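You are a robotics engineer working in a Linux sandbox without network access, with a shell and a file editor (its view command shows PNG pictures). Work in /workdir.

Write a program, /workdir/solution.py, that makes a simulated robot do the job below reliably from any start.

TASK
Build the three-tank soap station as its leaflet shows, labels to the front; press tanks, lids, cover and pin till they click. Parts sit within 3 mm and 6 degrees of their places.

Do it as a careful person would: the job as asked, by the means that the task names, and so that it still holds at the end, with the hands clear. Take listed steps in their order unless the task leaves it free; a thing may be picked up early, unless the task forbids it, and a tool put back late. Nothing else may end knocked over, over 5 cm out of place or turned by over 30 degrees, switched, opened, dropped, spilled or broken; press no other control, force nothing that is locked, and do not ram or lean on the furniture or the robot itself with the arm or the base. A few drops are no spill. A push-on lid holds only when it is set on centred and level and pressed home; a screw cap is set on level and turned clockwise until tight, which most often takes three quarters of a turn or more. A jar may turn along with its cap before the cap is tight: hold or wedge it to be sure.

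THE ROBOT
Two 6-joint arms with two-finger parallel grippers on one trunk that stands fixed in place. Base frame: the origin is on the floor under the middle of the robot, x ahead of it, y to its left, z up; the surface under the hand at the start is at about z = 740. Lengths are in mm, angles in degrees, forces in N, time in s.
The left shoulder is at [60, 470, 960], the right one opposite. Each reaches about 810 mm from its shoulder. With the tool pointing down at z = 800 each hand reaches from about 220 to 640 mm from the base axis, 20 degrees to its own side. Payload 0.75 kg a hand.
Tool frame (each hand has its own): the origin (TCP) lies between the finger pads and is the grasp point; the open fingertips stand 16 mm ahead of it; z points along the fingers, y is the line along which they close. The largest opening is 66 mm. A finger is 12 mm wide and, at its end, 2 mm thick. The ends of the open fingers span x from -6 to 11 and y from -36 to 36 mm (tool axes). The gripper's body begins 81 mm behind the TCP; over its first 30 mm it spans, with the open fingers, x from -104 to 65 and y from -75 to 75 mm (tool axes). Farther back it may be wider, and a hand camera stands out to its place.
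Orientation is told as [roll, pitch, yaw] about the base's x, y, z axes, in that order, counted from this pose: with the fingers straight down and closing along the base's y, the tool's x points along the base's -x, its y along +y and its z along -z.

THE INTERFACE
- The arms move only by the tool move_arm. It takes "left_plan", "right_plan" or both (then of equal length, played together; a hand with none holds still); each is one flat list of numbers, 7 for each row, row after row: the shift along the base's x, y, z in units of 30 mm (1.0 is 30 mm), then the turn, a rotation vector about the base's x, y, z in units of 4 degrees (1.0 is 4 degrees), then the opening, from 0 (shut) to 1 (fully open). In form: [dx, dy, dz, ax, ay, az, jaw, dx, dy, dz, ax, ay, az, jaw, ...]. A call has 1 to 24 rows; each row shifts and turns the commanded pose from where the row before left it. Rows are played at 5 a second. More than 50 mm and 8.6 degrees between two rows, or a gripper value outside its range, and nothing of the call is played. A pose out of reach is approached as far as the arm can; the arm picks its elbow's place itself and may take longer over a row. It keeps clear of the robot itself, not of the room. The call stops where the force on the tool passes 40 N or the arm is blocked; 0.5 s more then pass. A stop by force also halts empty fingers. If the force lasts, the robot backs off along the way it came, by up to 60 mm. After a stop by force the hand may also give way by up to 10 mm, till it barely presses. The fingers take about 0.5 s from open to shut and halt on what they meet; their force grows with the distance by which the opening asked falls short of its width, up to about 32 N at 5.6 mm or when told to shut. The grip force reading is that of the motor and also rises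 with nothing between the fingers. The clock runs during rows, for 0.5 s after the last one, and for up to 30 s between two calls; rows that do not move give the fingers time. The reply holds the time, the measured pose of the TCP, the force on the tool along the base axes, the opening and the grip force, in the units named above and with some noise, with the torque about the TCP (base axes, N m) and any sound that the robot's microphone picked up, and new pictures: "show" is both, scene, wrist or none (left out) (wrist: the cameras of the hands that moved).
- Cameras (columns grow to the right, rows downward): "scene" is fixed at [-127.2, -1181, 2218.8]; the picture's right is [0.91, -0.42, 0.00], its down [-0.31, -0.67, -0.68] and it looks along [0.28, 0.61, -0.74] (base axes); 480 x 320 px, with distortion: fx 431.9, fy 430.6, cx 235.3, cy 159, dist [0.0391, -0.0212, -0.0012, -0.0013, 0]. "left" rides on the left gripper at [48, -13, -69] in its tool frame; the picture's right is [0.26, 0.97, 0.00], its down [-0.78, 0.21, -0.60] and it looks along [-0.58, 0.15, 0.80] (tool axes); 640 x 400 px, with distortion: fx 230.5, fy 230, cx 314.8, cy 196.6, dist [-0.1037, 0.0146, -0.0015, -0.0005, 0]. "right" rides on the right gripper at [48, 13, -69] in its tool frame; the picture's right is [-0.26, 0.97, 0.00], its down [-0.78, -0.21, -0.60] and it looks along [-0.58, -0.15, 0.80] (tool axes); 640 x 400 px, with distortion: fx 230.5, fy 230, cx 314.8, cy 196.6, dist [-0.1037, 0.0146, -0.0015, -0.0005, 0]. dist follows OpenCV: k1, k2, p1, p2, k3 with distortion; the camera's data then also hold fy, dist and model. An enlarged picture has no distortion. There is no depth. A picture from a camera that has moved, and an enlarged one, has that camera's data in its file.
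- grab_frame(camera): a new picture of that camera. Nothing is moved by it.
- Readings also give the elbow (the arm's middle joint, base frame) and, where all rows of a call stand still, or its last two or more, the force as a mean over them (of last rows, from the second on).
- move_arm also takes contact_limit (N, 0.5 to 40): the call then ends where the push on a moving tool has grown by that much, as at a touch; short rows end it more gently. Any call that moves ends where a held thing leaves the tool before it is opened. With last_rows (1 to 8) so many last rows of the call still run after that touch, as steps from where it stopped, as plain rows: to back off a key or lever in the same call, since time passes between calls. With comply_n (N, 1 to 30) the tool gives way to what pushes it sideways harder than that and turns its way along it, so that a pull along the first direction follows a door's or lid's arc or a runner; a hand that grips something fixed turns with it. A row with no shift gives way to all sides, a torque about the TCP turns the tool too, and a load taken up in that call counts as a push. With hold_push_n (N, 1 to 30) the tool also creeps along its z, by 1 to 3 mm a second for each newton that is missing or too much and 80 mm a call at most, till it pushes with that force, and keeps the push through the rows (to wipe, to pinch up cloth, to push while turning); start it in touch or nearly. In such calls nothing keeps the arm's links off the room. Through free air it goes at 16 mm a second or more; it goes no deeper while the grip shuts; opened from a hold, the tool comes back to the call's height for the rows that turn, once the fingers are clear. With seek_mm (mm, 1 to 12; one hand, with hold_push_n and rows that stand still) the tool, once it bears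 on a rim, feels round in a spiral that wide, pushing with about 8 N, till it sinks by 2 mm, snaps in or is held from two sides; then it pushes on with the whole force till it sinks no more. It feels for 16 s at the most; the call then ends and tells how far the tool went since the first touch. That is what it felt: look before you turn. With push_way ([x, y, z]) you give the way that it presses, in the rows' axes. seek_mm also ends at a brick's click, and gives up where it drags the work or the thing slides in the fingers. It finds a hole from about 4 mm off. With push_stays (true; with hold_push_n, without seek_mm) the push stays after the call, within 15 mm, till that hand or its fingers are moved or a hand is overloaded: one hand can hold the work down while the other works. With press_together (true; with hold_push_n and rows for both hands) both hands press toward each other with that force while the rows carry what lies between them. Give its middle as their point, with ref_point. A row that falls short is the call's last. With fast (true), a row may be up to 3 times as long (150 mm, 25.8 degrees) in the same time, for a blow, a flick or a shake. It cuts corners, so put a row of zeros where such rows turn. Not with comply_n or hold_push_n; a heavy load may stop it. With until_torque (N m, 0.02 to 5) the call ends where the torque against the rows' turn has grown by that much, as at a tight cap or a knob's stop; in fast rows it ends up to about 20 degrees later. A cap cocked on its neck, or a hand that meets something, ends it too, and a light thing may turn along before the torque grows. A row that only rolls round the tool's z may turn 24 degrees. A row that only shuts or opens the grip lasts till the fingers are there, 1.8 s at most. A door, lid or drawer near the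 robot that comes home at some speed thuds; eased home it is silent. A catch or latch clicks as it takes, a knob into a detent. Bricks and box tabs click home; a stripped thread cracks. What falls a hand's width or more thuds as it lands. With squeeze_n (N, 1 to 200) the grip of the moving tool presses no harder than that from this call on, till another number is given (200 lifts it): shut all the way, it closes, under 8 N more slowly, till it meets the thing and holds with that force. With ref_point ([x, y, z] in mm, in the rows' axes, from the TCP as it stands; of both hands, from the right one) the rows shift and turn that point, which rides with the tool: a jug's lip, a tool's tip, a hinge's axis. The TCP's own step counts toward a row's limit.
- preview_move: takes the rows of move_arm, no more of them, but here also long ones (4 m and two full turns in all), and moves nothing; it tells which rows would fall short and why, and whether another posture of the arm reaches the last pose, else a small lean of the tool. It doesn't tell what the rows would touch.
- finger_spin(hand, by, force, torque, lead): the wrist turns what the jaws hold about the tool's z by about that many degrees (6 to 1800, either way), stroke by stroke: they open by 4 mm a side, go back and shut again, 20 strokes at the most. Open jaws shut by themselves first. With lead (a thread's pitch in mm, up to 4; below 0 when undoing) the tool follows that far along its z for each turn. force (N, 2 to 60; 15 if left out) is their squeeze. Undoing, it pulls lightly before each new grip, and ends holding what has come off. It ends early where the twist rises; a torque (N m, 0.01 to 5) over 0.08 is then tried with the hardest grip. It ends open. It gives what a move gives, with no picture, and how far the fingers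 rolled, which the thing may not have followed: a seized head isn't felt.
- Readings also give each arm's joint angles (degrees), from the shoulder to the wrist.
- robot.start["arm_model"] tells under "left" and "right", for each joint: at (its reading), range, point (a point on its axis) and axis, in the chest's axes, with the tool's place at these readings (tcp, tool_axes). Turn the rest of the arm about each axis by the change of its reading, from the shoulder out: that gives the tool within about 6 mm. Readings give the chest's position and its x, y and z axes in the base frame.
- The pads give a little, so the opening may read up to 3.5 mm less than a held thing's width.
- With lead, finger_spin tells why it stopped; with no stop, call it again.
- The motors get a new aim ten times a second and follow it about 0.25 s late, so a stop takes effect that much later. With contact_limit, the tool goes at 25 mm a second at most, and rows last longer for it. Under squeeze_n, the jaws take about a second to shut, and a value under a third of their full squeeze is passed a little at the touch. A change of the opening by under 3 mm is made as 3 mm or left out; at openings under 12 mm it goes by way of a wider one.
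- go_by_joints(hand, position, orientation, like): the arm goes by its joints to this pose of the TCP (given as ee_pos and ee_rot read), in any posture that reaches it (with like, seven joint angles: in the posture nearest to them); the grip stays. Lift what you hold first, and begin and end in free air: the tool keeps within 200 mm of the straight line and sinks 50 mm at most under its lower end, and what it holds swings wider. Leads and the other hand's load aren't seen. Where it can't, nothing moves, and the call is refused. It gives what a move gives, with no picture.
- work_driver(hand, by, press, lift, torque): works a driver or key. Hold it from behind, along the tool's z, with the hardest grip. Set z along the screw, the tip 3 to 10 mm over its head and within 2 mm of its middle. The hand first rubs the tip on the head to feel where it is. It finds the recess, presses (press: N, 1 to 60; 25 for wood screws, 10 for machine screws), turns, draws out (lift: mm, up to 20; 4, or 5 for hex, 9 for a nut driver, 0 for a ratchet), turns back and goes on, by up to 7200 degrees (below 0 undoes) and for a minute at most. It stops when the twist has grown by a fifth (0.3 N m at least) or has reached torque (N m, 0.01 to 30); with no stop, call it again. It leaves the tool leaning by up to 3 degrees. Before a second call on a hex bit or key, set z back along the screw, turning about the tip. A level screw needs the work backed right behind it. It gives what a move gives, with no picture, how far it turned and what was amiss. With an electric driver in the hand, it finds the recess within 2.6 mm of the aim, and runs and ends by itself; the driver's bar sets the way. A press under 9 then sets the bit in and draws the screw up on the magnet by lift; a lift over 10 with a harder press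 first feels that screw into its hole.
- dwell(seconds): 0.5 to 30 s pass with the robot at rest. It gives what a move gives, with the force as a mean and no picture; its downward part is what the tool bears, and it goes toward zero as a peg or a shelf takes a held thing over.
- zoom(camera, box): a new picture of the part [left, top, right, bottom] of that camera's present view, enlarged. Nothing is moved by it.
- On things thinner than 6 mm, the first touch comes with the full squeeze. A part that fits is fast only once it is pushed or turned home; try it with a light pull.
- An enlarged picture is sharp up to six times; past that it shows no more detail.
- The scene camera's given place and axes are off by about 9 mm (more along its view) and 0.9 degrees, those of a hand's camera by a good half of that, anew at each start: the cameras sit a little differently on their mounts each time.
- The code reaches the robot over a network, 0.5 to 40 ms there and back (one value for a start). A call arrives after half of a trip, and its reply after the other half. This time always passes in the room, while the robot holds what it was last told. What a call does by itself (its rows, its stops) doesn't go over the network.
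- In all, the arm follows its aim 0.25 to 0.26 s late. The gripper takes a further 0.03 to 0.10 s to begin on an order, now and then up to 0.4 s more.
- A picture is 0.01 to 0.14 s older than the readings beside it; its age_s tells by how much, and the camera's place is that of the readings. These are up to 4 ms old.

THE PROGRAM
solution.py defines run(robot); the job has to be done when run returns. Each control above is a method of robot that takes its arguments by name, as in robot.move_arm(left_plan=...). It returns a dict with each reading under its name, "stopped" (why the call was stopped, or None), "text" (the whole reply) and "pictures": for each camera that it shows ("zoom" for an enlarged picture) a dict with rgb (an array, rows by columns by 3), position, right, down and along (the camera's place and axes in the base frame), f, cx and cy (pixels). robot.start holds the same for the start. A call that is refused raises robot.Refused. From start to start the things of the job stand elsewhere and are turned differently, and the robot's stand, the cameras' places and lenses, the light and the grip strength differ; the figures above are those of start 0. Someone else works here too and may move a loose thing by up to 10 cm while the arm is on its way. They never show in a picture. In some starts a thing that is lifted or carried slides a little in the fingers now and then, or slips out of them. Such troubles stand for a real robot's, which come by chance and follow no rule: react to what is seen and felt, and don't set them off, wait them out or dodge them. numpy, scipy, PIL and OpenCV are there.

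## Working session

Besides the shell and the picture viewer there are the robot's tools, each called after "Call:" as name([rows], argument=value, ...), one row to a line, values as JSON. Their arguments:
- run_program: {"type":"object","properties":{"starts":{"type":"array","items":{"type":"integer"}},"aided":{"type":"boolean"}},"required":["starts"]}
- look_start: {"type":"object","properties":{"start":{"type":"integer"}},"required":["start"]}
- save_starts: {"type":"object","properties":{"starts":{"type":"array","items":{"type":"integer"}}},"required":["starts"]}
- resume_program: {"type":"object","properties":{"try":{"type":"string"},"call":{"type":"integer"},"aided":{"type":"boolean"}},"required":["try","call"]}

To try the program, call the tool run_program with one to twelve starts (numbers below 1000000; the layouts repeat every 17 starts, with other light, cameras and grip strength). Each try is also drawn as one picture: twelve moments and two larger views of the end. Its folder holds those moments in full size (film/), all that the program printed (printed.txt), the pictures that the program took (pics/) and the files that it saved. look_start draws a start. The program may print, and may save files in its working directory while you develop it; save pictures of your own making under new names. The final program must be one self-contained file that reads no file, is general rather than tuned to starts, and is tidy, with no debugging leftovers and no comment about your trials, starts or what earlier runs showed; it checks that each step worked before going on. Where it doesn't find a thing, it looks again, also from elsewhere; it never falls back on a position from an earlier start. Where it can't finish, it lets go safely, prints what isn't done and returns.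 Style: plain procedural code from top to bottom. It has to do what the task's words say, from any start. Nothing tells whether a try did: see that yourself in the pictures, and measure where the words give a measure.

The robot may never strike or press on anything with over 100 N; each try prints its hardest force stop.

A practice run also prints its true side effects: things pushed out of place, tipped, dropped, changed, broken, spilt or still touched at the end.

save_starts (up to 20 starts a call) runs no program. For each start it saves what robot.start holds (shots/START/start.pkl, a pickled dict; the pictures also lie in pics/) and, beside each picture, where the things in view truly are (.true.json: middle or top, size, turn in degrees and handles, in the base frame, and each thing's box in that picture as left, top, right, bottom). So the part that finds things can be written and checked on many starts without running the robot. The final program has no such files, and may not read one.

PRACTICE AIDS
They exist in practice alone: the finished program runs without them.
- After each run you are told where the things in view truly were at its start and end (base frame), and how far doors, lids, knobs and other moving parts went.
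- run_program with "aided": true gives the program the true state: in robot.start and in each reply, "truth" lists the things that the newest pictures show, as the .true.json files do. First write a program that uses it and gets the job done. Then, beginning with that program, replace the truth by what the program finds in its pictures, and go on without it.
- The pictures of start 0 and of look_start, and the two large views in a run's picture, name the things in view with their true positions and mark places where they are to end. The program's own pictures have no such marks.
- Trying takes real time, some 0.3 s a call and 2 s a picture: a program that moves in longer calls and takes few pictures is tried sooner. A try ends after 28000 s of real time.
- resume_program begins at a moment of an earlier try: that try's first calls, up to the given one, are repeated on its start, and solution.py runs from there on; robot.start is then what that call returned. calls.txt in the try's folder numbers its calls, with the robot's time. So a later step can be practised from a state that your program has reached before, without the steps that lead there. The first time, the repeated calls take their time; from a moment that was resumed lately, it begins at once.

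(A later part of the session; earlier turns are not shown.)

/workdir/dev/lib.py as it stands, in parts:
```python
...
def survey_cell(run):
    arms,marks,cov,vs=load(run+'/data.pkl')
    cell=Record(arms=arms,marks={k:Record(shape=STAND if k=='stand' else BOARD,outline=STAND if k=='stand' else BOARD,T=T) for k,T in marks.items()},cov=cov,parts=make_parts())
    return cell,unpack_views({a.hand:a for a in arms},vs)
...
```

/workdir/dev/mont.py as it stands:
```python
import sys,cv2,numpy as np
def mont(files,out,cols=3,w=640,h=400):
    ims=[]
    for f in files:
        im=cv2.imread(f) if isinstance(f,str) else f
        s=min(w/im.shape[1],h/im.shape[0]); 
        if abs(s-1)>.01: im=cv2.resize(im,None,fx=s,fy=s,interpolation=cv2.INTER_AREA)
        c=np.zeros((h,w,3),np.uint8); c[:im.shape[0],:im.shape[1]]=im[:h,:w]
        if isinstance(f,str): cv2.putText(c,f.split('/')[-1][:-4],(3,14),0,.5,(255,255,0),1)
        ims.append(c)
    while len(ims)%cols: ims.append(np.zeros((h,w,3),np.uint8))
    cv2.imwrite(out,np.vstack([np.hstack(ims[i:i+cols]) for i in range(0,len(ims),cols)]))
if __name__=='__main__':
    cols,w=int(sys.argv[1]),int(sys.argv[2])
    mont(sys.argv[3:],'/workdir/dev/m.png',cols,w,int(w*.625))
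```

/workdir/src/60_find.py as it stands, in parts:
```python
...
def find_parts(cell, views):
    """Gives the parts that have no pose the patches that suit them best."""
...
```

```bash
cd /workdir; for s in 3 4 16 1; do echo "== $s"; cat runs/020_start$s/printed.txt | tail -5; grep -v "   drive\| board \| stand " runs/020_start$s/log.txt | sed 's/np.float64//g; s/array//g' | cut -c1-150 | tail -n 42; done; tail -3 runs/020_start3/calls.txt | cut -c1-200
```

```text
== 3
4 kit 0.47 1399 [558.8   8.9 769.5]
39 green push plate [ 527.7 -271.2  756. ] 3056 0.39 46 241 90
39 soap tank [ 527.7 -271.2  756. ] 3056 0.07 -16 765 92
39 soap lid [ 527.7 -271.2  756. ] 3056 0.45 80 321 1
39 green push plate [536.2 151.9 756. ] 1792 0.52 96 304 2
39 soap tank [536.2 151.9 756. ] 1792 0.11 105 1116 177
39 soap lid [536.2 151.9 756. ] 1792 0.23 26 417 90
39 green push plate [746.7 211.2 756. ] 480 0.16 -11 275 91
39 soap tank [ 643.5 -370.6  756. ] 5040 0.36 551 1074 1
39 soap lid [ 643.5 -370.6  756. ] 5040 0.15 -9 230 9
39 blue push plate [ 483.6 -164.7  756. ] 2672 0.39 41 230 110
39 gel tank [ 483.6 -164.7  756. ] 2672 0.16 -42 861 177
39 gel lid [ 483.6 -164.7  756. ] 2672 0.53 108 332 0
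39 blue push plate [364.5 402.6 756. ] 1360 0.39 71 347 1
39 gel tank [364.5 402.6 756. ] 1360 0.1 -22 851 179
39 gel lid [364.5 402.6 756. ] 1360 0.21 14 402 90
39 blue push plate [ 638.6 -279.9  756. ] 4832 0.22 9 293 170
39 gel tank [ 638.6 -279.9  756. ] 4832 0.42 576 911 0
39 gel lid [ 638.6 -279.9  756. ] 4832 0.27 30 407 85
39 blue push plate [741.7 131.4 756. ] 560 0.18 -1 367 15
39 blue push plate [744.2 353.1 756. ] 368 0.1 -25 279 10
39 orange push plate [ 512.6 -387.7  756. ] 3088 0.34 39 287 106
39 lotion tank [ 512.6 -387.7  756. ] 3088 0.15 12 935 91
39 lotion lid [ 512.6 -387.7  756. ] 3088 0.44 76 325 1
39 lotion tank [ 631.6 -162.8  756. ] 11472 0.53 328 930 90
39 orange push plate [438.2 110.4 756. ] 848 0.02 -51 285 87
39 lotion lid [438.2 110.4 756. ] 848 0.02 -66 380 60
39 orange push plate [744.3 171.7 756. ] 576 0.14 -17 403 15
39 orange push plate [478.9 358.2 756. ] 1312 0.5 79 267 2
39 lock pin [437.3 111.3 756. ] 816 0.28 49 451 99
39 drip pan [ 406.8 -280.2  756. ] 13152 0.37 72 562 177
39 top cover [ 406.8 -280.2  756. ] 13152 0.66 410 975 1
39 drip pan [615.5 283.9 756. ] 19248 0.5 474 1795 0
39 top cover [615.5 283.9 756. ] 19248 0.31 66 936 17
39 gel pump [453.3 217.  756. ] 1040 0.36 56 456 76
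39 gel pump [444.2 293.1 756. ] 816 0.52 112 412 1
39 gel pump [433.  355.6 756. ] 832 0.5 99 390 1
39 gel pump [731.1 171.3 756. ] 1344 0.19 -25 479 74
39 gel pump [746.3 360.2 756. ] 864 0.17 -18 285 86
39 gel pump [735.3 112.1 756. ] 1040 0.14 -42 425 83
39 soap pump [743.5 232.7 756. ] 560 0.15 -47 535 164
== 4
END the green push plate is not where it seemed to be
39 drip pan [ 365.3 -456.7  756. ] 12512 0.36 80 693 176
39 top cover [ 365.3 -456.7  756. ] 12512 0.64 350 882 0
39 gel pump [676.1 149.9 756. ] 1552 0.17 -33 451 91
39 gel pump [346.6 202.6 756. ] 672 0.38 51 355 2
39 gel pump [408.4 135.1 756. ] 736 0.48 94 393 1
39 gel pump [347.  127.8 756. ] 608 0.37 35 266 2
39 gel pump [700.2 -42.6 756. ] 960 0.15 -36 402 91
39 gel pump [689.  188.1 756. ] 480 0.12 -58 475 74
39 gel pump [701.   19.7 756. ] 480 0.12 -49 409 85
39 soap pump [ 297.2 -107.5  756. ] 928 0.12 -35 284 82
39 lotion pump [701.5 -85.1 756. ] 384 0.19 -25 469 78
39 CHECKPOINT found
39 drip pan (([559.8, 136.7, 758.3]), 1)
39 lotion pump (([347.5, 128.2, 778.3]), 2)
39 soap pump (([348.8, 202.7, 777.8]), 2)
39 gel pump (([409.8, 135.9, 776.8]), 1)
39 orange push plate (([477.6, 165.3, 768.1]), 2)
39 green push plate (([473.4,  33. , 759.8]), 92)
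39 blue push plate (([406.1, 286.3, 748.4]), 92)
39 lotion tank (([ 574.5, -316.7,  772.5]), 90)
39 soap tank (([ 587.8, -522. ,  796.2]), 1)
39 gel tank (([ 589. , -431.5,  796. ]), 1)
39 lotion lid (([ 465.8, -500.7,  756.7]), 1)
39 soap lid (([ 473.2, -430.8,  757. ]), 0)
39 gel lid (([ 299.5, -148.5,  753.9]), 19)
39 top cover (([ 368.3, -455.8,  771.5]), 0)
39 lock pin (([ 375.2, -209.6,  755.8]), 100)
45 inspect green push plate 2 0.42 136 28 90
45 SLIDE green push plate inf [ 0. 45.  0.] [474.5  32.7 760. ]
55 push 1.0 [-0.6  1.3 -4.7  0.3  0.  -0.1] [-2.4  2.1  0. ] 0.0
56 slid [-1.8  3.4 -9.   0.4  0.7 -0.1] [ 6.2 -6.7 -2.1]
63 inspect green push plate 2 0.11 -32 -49 8
66 inspect green push plate 3 0.04 -72 -88 42
66 Traceback (most recent call last):
  File "solution.py", line 2178, in run
    slide(cell,p,sh); a=apply(p.T,p.shape.centre); inspect(cell,p); note('AFTER',apply(p.T,p.shape.centre)-a,tilt_of(p.T),easiest_grip(cell,p,p.T))
                                                   ~~~~~~~^^^^^^^^
  File "solution.py", line 1513, in inspect
    raise Trouble(f"the {part.name} is not where it seemed to be")
<run_path>.Trouble: the green push plate is not where it seemed to be

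66 CHECKPOINT end
== 16
END the blue push plate is not where it seemed to be
42 drip pan [ 363.4 -333.   756. ] 12624 0.34 72 696 174
42 top cover [ 363.4 -333.   756. ] 12624 0.58 308 907 0
42 gel pump [385.2 293.6 756. ] 816 0.5 102 400 0
42 gel pump [385.7 359.  756. ] 1072 0.46 87 398 0
42 gel pump [346.2 227.5 756. ] 560 0.39 40 269 2
42 gel pump [703.7 297.2 756. ] 864 0.2 -16 434 83
42 gel pump [700.9  89.  756. ] 624 0.2 -19 439 84
42 drip pan [278.3 -86.3 756. ] 21168 0.34 42 423 172
42 gel pump [661.1 291.1 756. ] 1200 0.15 -35 401 22
42 soap pump [697.7 258.2 756. ] 352 0.13 -48 424 80
42 lotion pump [703.8 401.1 756. ] 464 0.11 -54 415 86
42 CHECKPOINT found
42 drip pan (([559.1, 236.1, 758.5]), 1)
42 lotion pump (([347.8, 228.6, 778.1]), 2)
42 soap pump (([385.4, 359.7, 776.3]), 0)
42 gel pump (([384.8, 292.9, 776.2]), 0)
42 orange push plate (([436. , 307.5, 771.6]), 2)
42 green push plate (([438.2, 105.9, 771.3]), 8)
42 blue push plate (([681.1, 174.1, 749.2]), 89)
42 lotion tank (([ 591.4, -241.2,  798.2]), 0)
42 soap tank (([ 592.8, -423.7,  797.1]), 4)
42 gel tank (([ 589.7, -332.4,  799.2]), 1)
42 lotion lid (([ 484.3, -426.5,  757.8]), 1)
42 soap lid (([ 474.4, -330.6,  757.8]), 1)
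42 gel lid (([ 516.9, -232.7,  758.8]), 3)
42 top cover (([ 364.7, -329.8,  774.3]), 0)
42 lock pin (([ 290.9, -241.4,  746.5]), 99)
48 inspect blue push plate 2 0.47 113 51 90
48 SLIDE blue push plate inf [-39.   22.5   0. ] [680.9 173.4 749.9]
57 push 1.0 [-0.3  0.4 -1.2  0.3  0.1 -0. ] [-3.8  2.4  1.6] 0.0
58 slid [ -2.8  -0.9 -12.5   0.2   0.6  -0.1] [ 9.5 -5.1 -1.2]
66 inspect blue push plate 2 0.16 -15 -17 85
68 inspect blue push plate 3 0.15 -26 -35 72
68 Traceback (most recent call last):
  File "solution.py", line 2178, in run
    slide(cell,p,sh); a=apply(p.T,p.shape.centre); inspect(cell,p); note('AFTER',apply(p.T,p.shape.centre)-a,tilt_of(p.T),easiest_grip(cell,p,p.T))
                                                   ~~~~~~~^^^^^^^^
  File "solution.py", line 1513, in inspect
    raise Trouble(f"the {part.name} is not where it seemed to be")
<run_path>.Trouble: the blue push plate is not where it seemed to be

68 CHECKPOINT end
== 1
END the lock pin is not where it seemed to be
39 drip pan [ 361.  -332.4  756. ] 12096 0.33 58 682 172
39 top cover [ 361.  -332.4  756. ] 12096 0.57 303 918 0
39 gel pump [395.  326.9 756. ] 896 0.46 88 398 1
39 gel pump [375.5 142.2 756. ] 800 0.47 91 406 2
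39 gel pump [339.  227.6 756. ] 640 0.39 54 358 2
39 gel pump [691.1 157.1 756. ] 1104 0.2 -21 476 83
39 gel pump [694.3 342.2 756. ] 864 0.18 -22 380 58
39 gel pump [275.8 129.2 756. ] 1424 0.15 -32 365 74
39 gel pump [513.6 239.4 756. ] 624 0.13 -46 440 78
39 soap pump [691.6 101.5 756. ] 688 0.13 -53 467 76
39 lotion pump [272.6  83.9 756. ] 688 0.14 -37 388 81
39 CHECKPOINT found
39 drip pan (([576.1, 239.8, 758.7]), 1)
39 lotion pump (([339.5, 229.2, 777.8]), 2)
39 soap pump (([394.8, 325.4, 776.3]), 1)
39 gel pump (([374.8, 142. , 776.4]), 2)
39 orange push plate (([463.2, 290.2, 767.8]), 0)
39 green push plate (([411. ,  67.4, 768.1]), 1)
39 blue push plate (([454.8, 203.6, 768.6]), 1)
39 lotion tank (([ 585.8, -238.3,  796.2]), 1)
39 soap tank (([ 586.1, -418.8,  798.3]), 1)
39 gel tank (([ 586. , -328.9,  797. ]), 1)
39 lotion lid (([ 471.3, -418.5,  757.8]), 0)
39 soap lid (([ 471. , -328.9,  756.4]), 1)
39 gel lid (([ 515.3, -222.5,  756.2]), 2)
39 top cover (([ 361.2, -329. ,  772.8]), 0)
39 lock pin (([ 293. , -365.3,  747.7]), 82)
45 inspect lock pin 2 0.5 74 14 81
45 SLIDE lock pin inf None [ 292.5 -365.6  747.9]
53 push 1.0 [-0.4 -0.2 -1.1  0.   0.1 -0. ] [-0.4 -0.1  0.8] 0.0
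54 slid [-0.4  0.3 -1.3 -0.1  0.2  0.6] [ 4.3  2.7 -2.9]
61 inspect lock pin 2 0.18 -3 -35 90
64 inspect lock pin 3 0.18 -1 -47 96
64 Traceback (most recent call last):
  File "solution.py", line 2178, in run
    slide(cell,p,sh); a=apply(p.T,p.shape.centre); inspect(cell,p); note('AFTER',apply(p.T,p.shape.centre)-a,tilt_of(p.T),easiest_grip(cell,p,p.T))
                                                   ~~~~~~~^^^^^^^^
  File "solution.py", line 1513, in inspect
    raise Trouble(f"the {part.name} is not where it seemed to be")
<run_path>.Trouble: the lock pin is not where it seemed to be

64 CHECKPOINT end
37 81.4 s move_arm
38 85.0 s move_arm
39 85.0 s grab_frame
```

```bash
cd /workdir; export OMP_NUM_THREADS=1 OPENBLAS_NUM_THREADS=1; cat dev/t_find.py; cat /sys/fs/cgroup/memory.events /sys/fs/cgroup/memory.max /sys/fs/cgroup/memory.peak 2>/dev/null; dmesg 2>/dev/null | tail -3; python3 - <<'E'
import resource
exec(open('/workdir/dev/lib.py').read())
def note(*a): pass
print(resource.getrusage(0).ru_maxrss/1e3)
cell,views=survey_cell('runs/014_start3'); t=time.time()
find_parts(cell,views); print(time.time()-t,resource.getrusage(0).ru_maxrss/1e3)
E
```

```text
exec(open('/workdir/dev/lib.py').read())
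args=sys.argv[1:]; verbose='-v' in args; show='-s' in args
if not verbose: note=lambda *a:None
for run in [a for a in args if a[0]!='-']:
    s=int(run.split('start')[1].strip('/'))%17; cell,views=survey_cell(run); t=time.time(); find_parts(cell,views); t=time.time()-t
    th=truths_of(s); off=cell.marks['stand'].T[:3,3]-(np.array([x for x in th if x['name']=='tank stand'][0]['centre'])-[0,0,100]); out=[]
    for p in cell.parts:
        if p.T is None: out.append(p.name+' MISSING'); continue
        c=apply(p.T,p.shape.centre)-off; cs=[x for x in th if x['name']==('pump unit' if p.kind is PUMP else p.name)]
        if not cs: out.append(p.name+' notruth'); continue
        x=min(cs,key=lambda x:np.linalg.norm(x['centre']-c)); d=np.linalg.norm(x['centre']-c); dt=tilt_of(p.T)-x['tilt']
        dy=(np.arctan2(p.T[1,0],p.T[0,0])/DEG-x['yaw']-90+180/len(p.kind.turns))%(360/len(p.kind.turns))-180/len(p.kind.turns) if x['tilt']<45 and p.kind is not PUMP else 0
        if d>4 or abs(dt)>7 or abs(dy)>7: out.append('%s d%.0f tilt %.0f/%d yaw%.0f'%(p.name,d,tilt_of(p.T),x['tilt'],dy))
    print(run,'%.0fs'%t,'; '.join(out),flush=True)
    pickle.dump([p.T for p in cell.parts],open(run+'/poses.pkl','wb'))
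    if show: mont([draw(v,[(p.kind.sketch,p.T) for p in cell.parts if p.T is not None],gamma=.7) for v in views],'dev/m.png',3,640,400)
119.028
31.85360550880432 1169.876
```

```bash
cd /workdir && wc -l src/*.py dev/*.py && cat src/10_geom.py src/20_shapes.py src/25_arm.py
```

```text
   211 src/10_geom.py
   102 src/20_shapes.py
    64 src/25_arm.py
   273 src/30_vision.py
   142 src/40_motion.py
   119 src/45_calib.py
   151 src/50_route.py
    85 src/55_kinds.py
   367 src/60_find.py
   215 src/70_plan.py
   409 src/80_work.py
    29 dev/ba_stand.py
    11 dev/body.py
     4 dev/build.py
    23 dev/cal1.py
    36 dev/cal2.py
    13 dev/cal3.py
    21 dev/dbg.py
     6 dev/ed.py
    13 dev/fit_board.py
    23 dev/fit_cover.py
    33 dev/fit_finger.py
    18 dev/fit_finger0.py
    20 dev/fit_finger2.py
    45 dev/fit_parts.py
    44 dev/fit_parts2.py
    29 dev/fit_pin.py
    17 dev/fit_stand.py
    14 dev/fr.py
   102 dev/lib.py
    15 dev/mont.py
    16 dev/mos.py
    14 dev/ortho.py
     8 dev/plat.py
    31 dev/t_collect.py
    16 dev/t_find.py
    24 dev/t_motion.py
    19 dev/t_plan.py
    14 dev/t_plan2.py
     4 dev/t_survey.py
     9 dev/t_top.py
    17 dev/t_why.py
    13 dev/t_work.py
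    16 dev/t_x.py
     9 dev/truths.py
     8 dev/v1.py
    24 dev/v2.py
    10 dev/v3.py
     8 dev/v4.py
     4 dev/v5.py
    13 dev/v6.py
     8 dev/v7.py
    68 dev/xlib.py
  3007 total
import functools
import itertools
from types import SimpleNamespace as Record

import cv2
import numpy as np
from scipy.optimize import least_squares
from scipy.spatial import ConvexHull
from scipy.spatial.transform import Rotation

# ----------------------------------------------------------------------------
# Rigid poses (4 x 4, mm) and small steps (3 shifts in mm, 3 turns in degrees)
# ----------------------------------------------------------------------------

DEG = np.pi / 180
EX, EY, EZ = np.eye(3)


def unit(v):
    return v / np.maximum(np.linalg.norm(v, axis=-1, keepdims=True), 1e-9)


def turn(axis, degrees):
    """Rotation matrices; like the helpers below, it also takes stacks."""
    vector = np.asarray(axis, float) * (np.asarray(degrees, float)[..., None] * DEG)
    return Rotation.from_rotvec(vector.reshape(-1, 3)).as_matrix().reshape(*vector.shape, 3)


def rotvec(R):
    return Rotation.from_matrix(R.reshape(-1, 3, 3)).as_rotvec().reshape(R.shape[:-1]) / DEG


def pose(position=(0, 0, 0), R=np.eye(3)):
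    T = np.zeros((*np.broadcast_shapes(np.shape(position)[:-1], R.shape[:-2]), 4, 4))
    T[..., :3, :3], T[..., :3, 3], T[..., 3, 3] = R, position, 1
    return T


def inv(T):
    R = np.swapaxes(T[..., :3, :3], -1, -2)
    return pose(-(R @ T[..., :3, 3:])[..., 0], R)


def apply(T, points):
    origin = T[..., :3, 3] if T.ndim == 2 or np.ndim(points) == 1 else T[..., None, :3, 3]
    return np.asarray(points, float) @ np.swapaxes(T[..., :3, :3], -1, -2) + origin


def shifted(T, shift):
    return pose(T[..., :3, 3] + shift, T[..., :3, :3])


def stepped(T, step):
    """T shifted, and turned about its own origin, in the axes of its parent frame."""
    step = np.asarray(step, float)
    return pose(T[..., :3, 3] + step[..., :3], turn(step[..., 3:], 1) @ T[..., :3, :3])


def step_between(A, B):
    R = B[..., :3, :3] @ np.swapaxes(A[..., :3, :3], -1, -2)
    return np.concatenate([B[..., :3, 3] - A[..., :3, 3], rotvec(R)], -1)


def gap(A, B):
    """Distance and angle between two poses."""
    step = step_between(A, B)
    return np.linalg.norm(step[..., :3], axis=-1), np.linalg.norm(step[..., 3:], axis=-1)


def tilt_of(T):
    return np.arccos(np.clip(T[2, 2], -1, 1)) / DEG


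def covariance(*sigmas):
    return np.diag(np.array(sigmas, float) ** 2)


def information(*sigmas):
    return np.linalg.inv(covariance(*sigmas))


# ----------------------------------------------------------------------------
# Shapes: unions of convex solids, with lines drawn on their faces
# ----------------------------------------------------------------------------

def solid(points, bevel=0.0):
    points = np.array(points, float)
    hull = ConvexHull(points)
    rounded = np.round(hull.equations * [1e3, 1e3, 1e3, 20]) + 0.0
    _, first, face = np.unique(rounded, axis=0, return_index=True, return_inverse=True)
    face, planes, edges = face.ravel(), hull.equations[first], []
    for i, neighbours in enumerate(hull.neighbors):
        for k, j in enumerate(neighbours):
            n1, n2 = planes[face[i], :3], planes[face[j], :3]
            if i < j and n1 @ n2 < 0.9999:
                edges.append((*np.delete(hull.simplices[i], k), n1, n2))
    return Record(points=points, planes=planes, edges=edges, bevel=bevel, triangles=points[hull.simplices],
                  low=points.min(0), high=points.max(0))


def box(x0, x1, y0, y1, z0, z1, bevel=0.0):
    return solid(list(itertools.product((x0, x1), (y0, y1), (z0, z1))), bevel)


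def circle(x, y, z, radius, n=20):
    a = np.arange(n) * 2 * np.pi / n
    return np.c_[x + radius * np.cos(a), y + radius * np.sin(a), np.full(n, float(z))]


def lathe(x, y, *profile):
    """A round solid from (radius, height) pairs."""
    return solid(np.vstack([circle(x, y, z, r) for r, z in profile]))


def rectangle(x0, x1, y0, y1, z):
    return [(x0, y0, z), (x1, y0, z), (x1, y1, z), (x0, y1, z)]


def outline(points, normal=EZ):
    """A closed line on a face, such as the rim of a hole or of a label."""
    n = len(points)
    edges = [(i, (i + 1) % n, np.array(normal, float), np.array(normal, float)) for i in range(n)]
    return Record(points=np.array(points, float), planes=None, edges=edges, bevel=0.0)


def depth_outside(planes, points):
    """For each point and solid, a lower bound of the distance (below zero inside)."""
    flat = points @ planes.flat[:, :3].T + planes.flat[:, 3]
    return np.maximum.reduceat(flat, planes.starts, axis=-1)


def stack_planes(blocks):
    return Record(flat=np.vstack(blocks), starts=np.cumsum([0] + [len(b) for b in blocks[:-1]]))


def make_shape(parts, spacing):
    """Samples every edge of the parts that is not buried in, or flush with, another part."""
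    solids = [p for p in parts if p.planes is not None]
    planes = stack_planes([p.planes for p in solids])
    corners, rows, offset = np.vstack([p.points for p in parts]), [], 0
    for part in parts:
        for a, b, n1, n2 in part.edges:
            n = max(1, round(np.linalg.norm(part.points[a] - part.points[b]) / spacing))
            drawn = part.planes is None
            rows += [(a + offset, b + offset, (k + 0.5) / n, *n1, *n2, part.bevel, drawn)
                     for k in range(n)]
        offset += len(part.points)
    rows = np.array(rows)
    a, b = corners[rows[:, 0].astype(int)], corners[rows[:, 1].astype(int)]
    points, n1, n2, drawn = a + (b - a) * rows[:, 2:3], rows[:, 3:6], rows[:, 6:9], rows[:, 10] > 0
    along1, along2 = unit(n2 - n1 * np.sum(n1 * n2, 1)[:, None]), unit(n1 - n2 * np.sum(n1 * n2, 1)[:, None])

    def inside(p):
        return depth_outside(planes, p).min(1) < 0

    covered1, covered2 = inside(points + 0.1 * n1 - 0.2 * along1), inside(points + 0.1 * n2 - 0.2 * along2)
    beyond = inside(points + 0.1 * unit(n1 + n2))
    keep = drawn | ~((covered1 & covered2) | ((covered1 | covered2) & ~beyond))
    return Record(points=points[keep], tangent=unit(b - a)[keep], n1=n1[keep], n2=n2[keep],
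                  bevel=rows[keep, 9], smooth=((np.sum(n1 * n2, 1) > 0.85) & ~drawn)[keep],
                  source=rows[keep, :3], corners=corners, solids=solids, planes=planes,
                  low=corners.min(0), high=corners.max(0), centre=(corners.min(0) + corners.max(0)) / 2,
                  radius=np.linalg.norm(np.ptp(corners, axis=0)) / 2)


def ray_hits(shape, start, ends, far=1.0):
    """Which lines from one point toward the ends pass through the shape."""
    flat, starts = shape.planes.flat, shape.planes.starts
    slope = (ends - start) @ flat[:, :3].T
    slope[np.abs(slope) < 1e-9] = 1e-9
    t = -(flat[:, :3] @ start + flat[:, 3]) / slope
    enter = np.maximum.reduceat(np.where(slope < 0, t, 0.0), starts, axis=1)
    leave = np.minimum.reduceat(np.where(slope > 0, t, far), starts, axis=1)
    return (enter < leave).any(1)


def surface_points(solids, spacing):
    """Points about that far apart on the solids: their corners, then their edges, then their faces."""
    rims, faces = [s.points for s in solids], []
    for a, b in [s.points[list(edge[:2])] for s in solids for edge in s.edges]:
        rims.append(np.linspace(a, b, int(1.5 * np.linalg.norm(b - a) / spacing) + 2))
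    for a, b, c in np.vstack([s.triangles for s in solids]):
        n = int(2 * max(np.linalg.norm(b - a), np.linalg.norm(c - a), np.linalg.norm(c - b)) / spacing) + 1
        i, j = np.triu_indices(n + 1)
        faces.append(a + np.outer(i, b - a) / n + np.outer(j - i, c - a) / n)
    points = np.vstack(rims + faces)
    return points[np.unique(np.round(points / spacing) + 0.0, axis=0, return_index=True)[1]]


def box_gap(shape, columns):
    return np.maximum(shape.low[:, None] - columns, columns - shape.high[:, None]).max(0)


def clearance(points, slack, obstacles, enough=15.0):
    """For each set of points, the least distance from the obstacles, less each point's slack."""
    least, count = np.full(len(points), enough), points.shape[1]
    columns, reach = np.ascontiguousarray(points.transpose(2, 0, 1)), enough + np.broadcast_to(slack, count)
    low, high = columns.min(2).T, columns.max(2).T
    for shape, T in obstacles:
        middle = apply(T, shape.centre)
        sets = np.flatnonzero(np.linalg.norm(middle - np.clip(middle, low, high), axis=1) < shape.radius + reach.max())
        if len(sets) == 0:
            continue
        local = T[:3, :3].T @ (columns[:, sets].reshape(3, -1) - T[:3, 3:])
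        near = np.flatnonzero(box_gap(shape, local) < np.tile(reach, len(sets)))
        local, row, spare = local[:, near], sets[near // count], reach[near % count]
        for piece in shape.solids if len(near) else ():
            if (close := box_gap(piece, local) < spare).any():
                distance = (piece.planes[:, :3] @ local[:, close] + piece.planes[:, 3:]).max(0)
                np.minimum.at(least, row[close], distance - spare[close] + enough)
    return least


# ----------------------------------------------------------------------------
# The kit. Each part's frame is as it sits in the stand: x to the back, z up
# ----------------------------------------------------------------------------

RACK_HOLES = (205, 280, 355)


def stand_parts():
    parts = [box(-40, 40, -108, 108, 0, 10, 0.8), box(32, 40, -93, 93, 10, 20, 0.5),
             box(-32, 32, -94, 94, 62, 78), box(-18, -13, -94, 94, 78, 81.8), box(23, 28, -94, 94, 78, 81.8)]
    for side in (-1, 1):
        parts += [box(-21.5, 31.5, 94 * side, 108 * side, 10, 200, 0.3), outline(circle(5, 101 * side, 200, 4.45))]
    for y in (-60, 0, 60):
        parts += [outline(circle(5, y, 78, 10.4)), outline(rectangle(-28, -22, y - 15.6, y + 15.6, 78))]
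    for y in (-90, -30, 30, 90):
        section = ((-3.4, 78), (3.4, 78), (-3.4, 90), (3.4, 90), (0, 98))
        parts.append(solid([(x, y + dy, z) for x in (-10, 20) for dy, z in section]))
    return parts


def board_parts():
    """The board round the stand's first place, with the holders that the parts come in."""
    parts = [box(-184, 133.5, -418.5, 418.5, -10, 0, 1.5), box(-168, -132, 180, 380, 0, 34, 0.5),
             box(-62, -58, 165, 395, 0, 32), lathe(-155, -125, (11.5, 0), (11.5, 14.5))]
    parts += [box(-155, -105, y - 4.5, y + 4.5, 0, 18) for y in (-340, -220)]
    return parts + [outline(circle(-150, y, 34, 10.4)) for y in RACK_HOLES]


def walls(x, y, thickness, z0, z1):
    return [box(-x, thickness - x, -y, y, z0, z1), box(x - thickness, x, -y, y, z0, z1),
            box(-x, x, -y, thickness - y, z0, z1), box(-x, x, y - thickness, y, z0, z1)]


def pan_parts():
    floor = solid([(x, y * side, z) for x, y in ((-36, 92.5), (31, 92.5), (36, 87.5)) for side in (-1, 1) for z in (0, 4)])
    return [floor, box(-61.3, -36, -14.5, 14.5, 0, 16, 1.0), *walls(36, 89.3, 2.5, 4, 12)]


def pump_parts():
    return [lathe(0, 0, (3, 0), (3, 8)), lathe(0, 0, (8, 8), (10, 10), (10, 32)), lathe(0, 0, (15, 32), (15, 35.7)),
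            lathe(0, 0, (8, 35.7), (8, 50), (6, 52)), lathe(0, 0, (8.1, 41.5), (8.1, 44))]


def plate_parts():
    tongue = solid([(x, y * side, z) for y, z in ((15, 28), (15, 15.8), (13, 12.9)) for side in (-1, 1) for x in (4.7, 9.6)])
    return [box(-9.8, -0.5, -22, 22, 0, 28, 1.2), box(-9.8, 9.7, -22, 22, 28, 36, 1.2), tongue]


def tank_parts():
    label = [(-23, y, z) for y, z in ((-20, 41), (20, 41), (20, 69), (-20, 69))]
    return [box(-23, 23, -26, 26, 0, 4), *walls(23, 26, 2.3, 4, 98), outline(label, -EX),
            outline(circle(0, 0, 0, 8.2), -EZ), outline(circle(0, 0, 4, 8.2))]


def lid_parts():
    return [box(-23, 23, -26, 26, 6.3, 17, 1.4), box(-20, 20, -23, 23, 0, 6.3, 1.0)]


def cover_parts():
    pegs = [lathe(0, y, (2.8, 0), (4, 2), (4, 12)) for y in (-101, 101)]
    boss = [lathe(0, 0, (9.8, 22), (9.8, 35.5)), outline(circle(0, 0, 35.5, 4.4))]
    return [box(-25, 25, -107.8, 107.8, 12, 21.8, 1.5), *boss, *pegs]


def pin_parts():
    flag = box(-3, 3, -12.6, 12.6, 13.9, 35.3, 1.8)
    return [lathe(0, 0, (2.4, 0), (3.9, 1.4), (3.9, 10.8)), lathe(0, 0, (6.9, 10.8), (6.9, 13.9)), flag]


def finger_parts(side):
    """One finger with its tip's inner face at y = 0, in the tool's frame."""
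    def inner(z):
        return 0.1 * (16 - z)

    wedge = [(x, y, 16) for x in (-2, 8.1) for y in (0, 1.65)] + [(-14, 25.5, -37.5)]
    wedge += [(x, y, z) for x, z in ((18.7, -37.5), (18.7, -55), (-27.3, -55)) for y in (inner(z), 25.5)]
    knuckle = [(x, y, z) for x, z, _ in circle(18.3, -49.4, 0, 9.1, 16) for y in (inner(z), 25.5)]
    window = [(x, inner(z), z) for x, z in ((1.85, -1.2), (10.2, -43.4), (-15.4, -49.1))]
    mirror = np.array([1, side, 1])
    return [solid(wedge * mirror), solid(knuckle * mirror), box(-15, 19.4, 7.3 * side, 25.5 * side, -81, -55),
            outline(window * mirror, (0, -side, 0))]


def moved_parts(parts, shift):
    return [outline(p.points + shift, p.edges[0][2]) if p.planes is None else solid(p.points + shift, p.bevel)
            for p in parts]


def fingers_shape(width):
    return make_shape([p for side in (-1, 1) for p in moved_parts(finger_parts(side), side * width / 2 * EY)], 1.5)


STAND = make_shape(stand_parts(), 3)
BOARD = make_shape(board_parts(), 5)
HOLDERS = make_shape(board_parts()[1:], 50)
FINGERS = {side: make_shape(finger_parts(side), 20) for side in (-1, 1)}


def finger_blockers(T, width):
    return [(FINGERS[side], T @ pose(side * width / 2 * EY)) for side in (-1, 1)]


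# ----------------------------------------------------------------------------
# Arm kinematics. Joints are counted for both arms as for the right one
# ----------------------------------------------------------------------------

UPPER_ARM, FOREARM, HAND = np.array([60.0, 0, 300]), 300.0, 199.7
JOINT_AXES = (EZ, EY, EY, EZ, EY, EZ)
JOINT_LINKS = (0 * EZ, UPPER_ARM, FOREARM * EZ, 0 * EZ, 0 * EZ, HAND * EZ)
JOINT_LOW = np.array([-120, -80, 24, -170, 10, -170.0])    # inside the real ranges, and clear of the
JOINT_HIGH = np.array([120, 66, 160, 170, 110, 170.0])     # stretched elbow and the straight wrist
MIRROR = {"left": np.array([-1, 1, 1, -1, 1, -1]), "right": np.ones(6)}


def forward(joints):
    """The tool's pose from the shoulder, and each joint's place and axis."""
    R, p, places, axes = np.eye(3), np.zeros((*joints.shape[:-1], 3)), [], []
    for j, (axis, link) in enumerate(zip(JOINT_AXES, JOINT_LINKS)):
        R = R @ turn(axis, joints[..., j])
        places.append(p)
        axes.append(R @ axis)
        p = p + R @ link
    return pose(p, R), np.stack(places, -2), np.stack(axes, -2)


def jacobian(joints):
    """The tool's step for one degree of each joint."""
    T, places, axes = forward(joints)
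    return np.hstack([np.cross(axes, T[:3, 3] - places) * DEG, axes]).T


def backward(T):
    """The joints for tool poses from the shoulder: elbow up, wrist bent the one way."""
    x, y, z = np.moveaxis(T[..., :3, 3] - HAND * T[..., :3, 2], -1, 0)
    upper, offset = np.linalg.norm(UPPER_ARM), np.arctan2(UPPER_ARM[0], UPPER_ARM[2])
    bend = np.arccos(np.clip((x * x + y * y + z * z - upper ** 2 - FOREARM ** 2) / (2 * upper * FOREARM), -1, 1))
    lean = np.arctan2(np.hypot(x, y), z) - np.arctan2(FOREARM * np.sin(bend), upper + FOREARM * np.cos(bend))
    waist, shoulder, elbow = np.arctan2(y, x) / DEG, (lean - offset) / DEG, (bend + offset) / DEG
    W = turn(EY, -shoulder - elbow) @ turn(EZ, -waist) @ T[..., :3, :3]
    wrist = (np.arctan2(W[..., 1, 2], W[..., 0, 2]), np.arccos(np.clip(W[..., 2, 2], -1, 1)),
             np.arctan2(W[..., 2, 1], -W[..., 2, 0]))
    return np.stack([waist, shoulder, elbow, *(np.array(wrist) / DEG)], -1)


def joint_room(joints):
    """How many degrees the nearest joint limit is away."""
    return np.minimum(joints - JOINT_LOW, JOINT_HIGH - joints).min(-1)


def read_pose(reply, hand):
    R = Rotation.from_euler("xyz", reply[hand + "_ee_rot"], degrees=True).as_matrix()
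    return pose(reply[hand + "_ee_pos"], R @ np.diag([-1.0, 1, -1]))


def joints_near(joints, T):
    """Joint readings, sharpened by the finer reading of the tool's pose from the shoulder."""
    J, weight = jacobian(joints), information(0.15, 0.15, 0.15, 0.05, 0.05, 0.05)
    miss = step_between(forward(joints)[0], T)
    return joints + np.linalg.solve(J.T @ weight @ J + np.eye(6) / 0.1 ** 2, J.T @ weight @ miss)


def read_joints(reply, hand, shoulder):
    joints = np.delete(reply[hand + "_joint angles"], 2) * MIRROR[hand]
    return joints_near(joints, shifted(read_pose(reply, hand), -shoulder))
```

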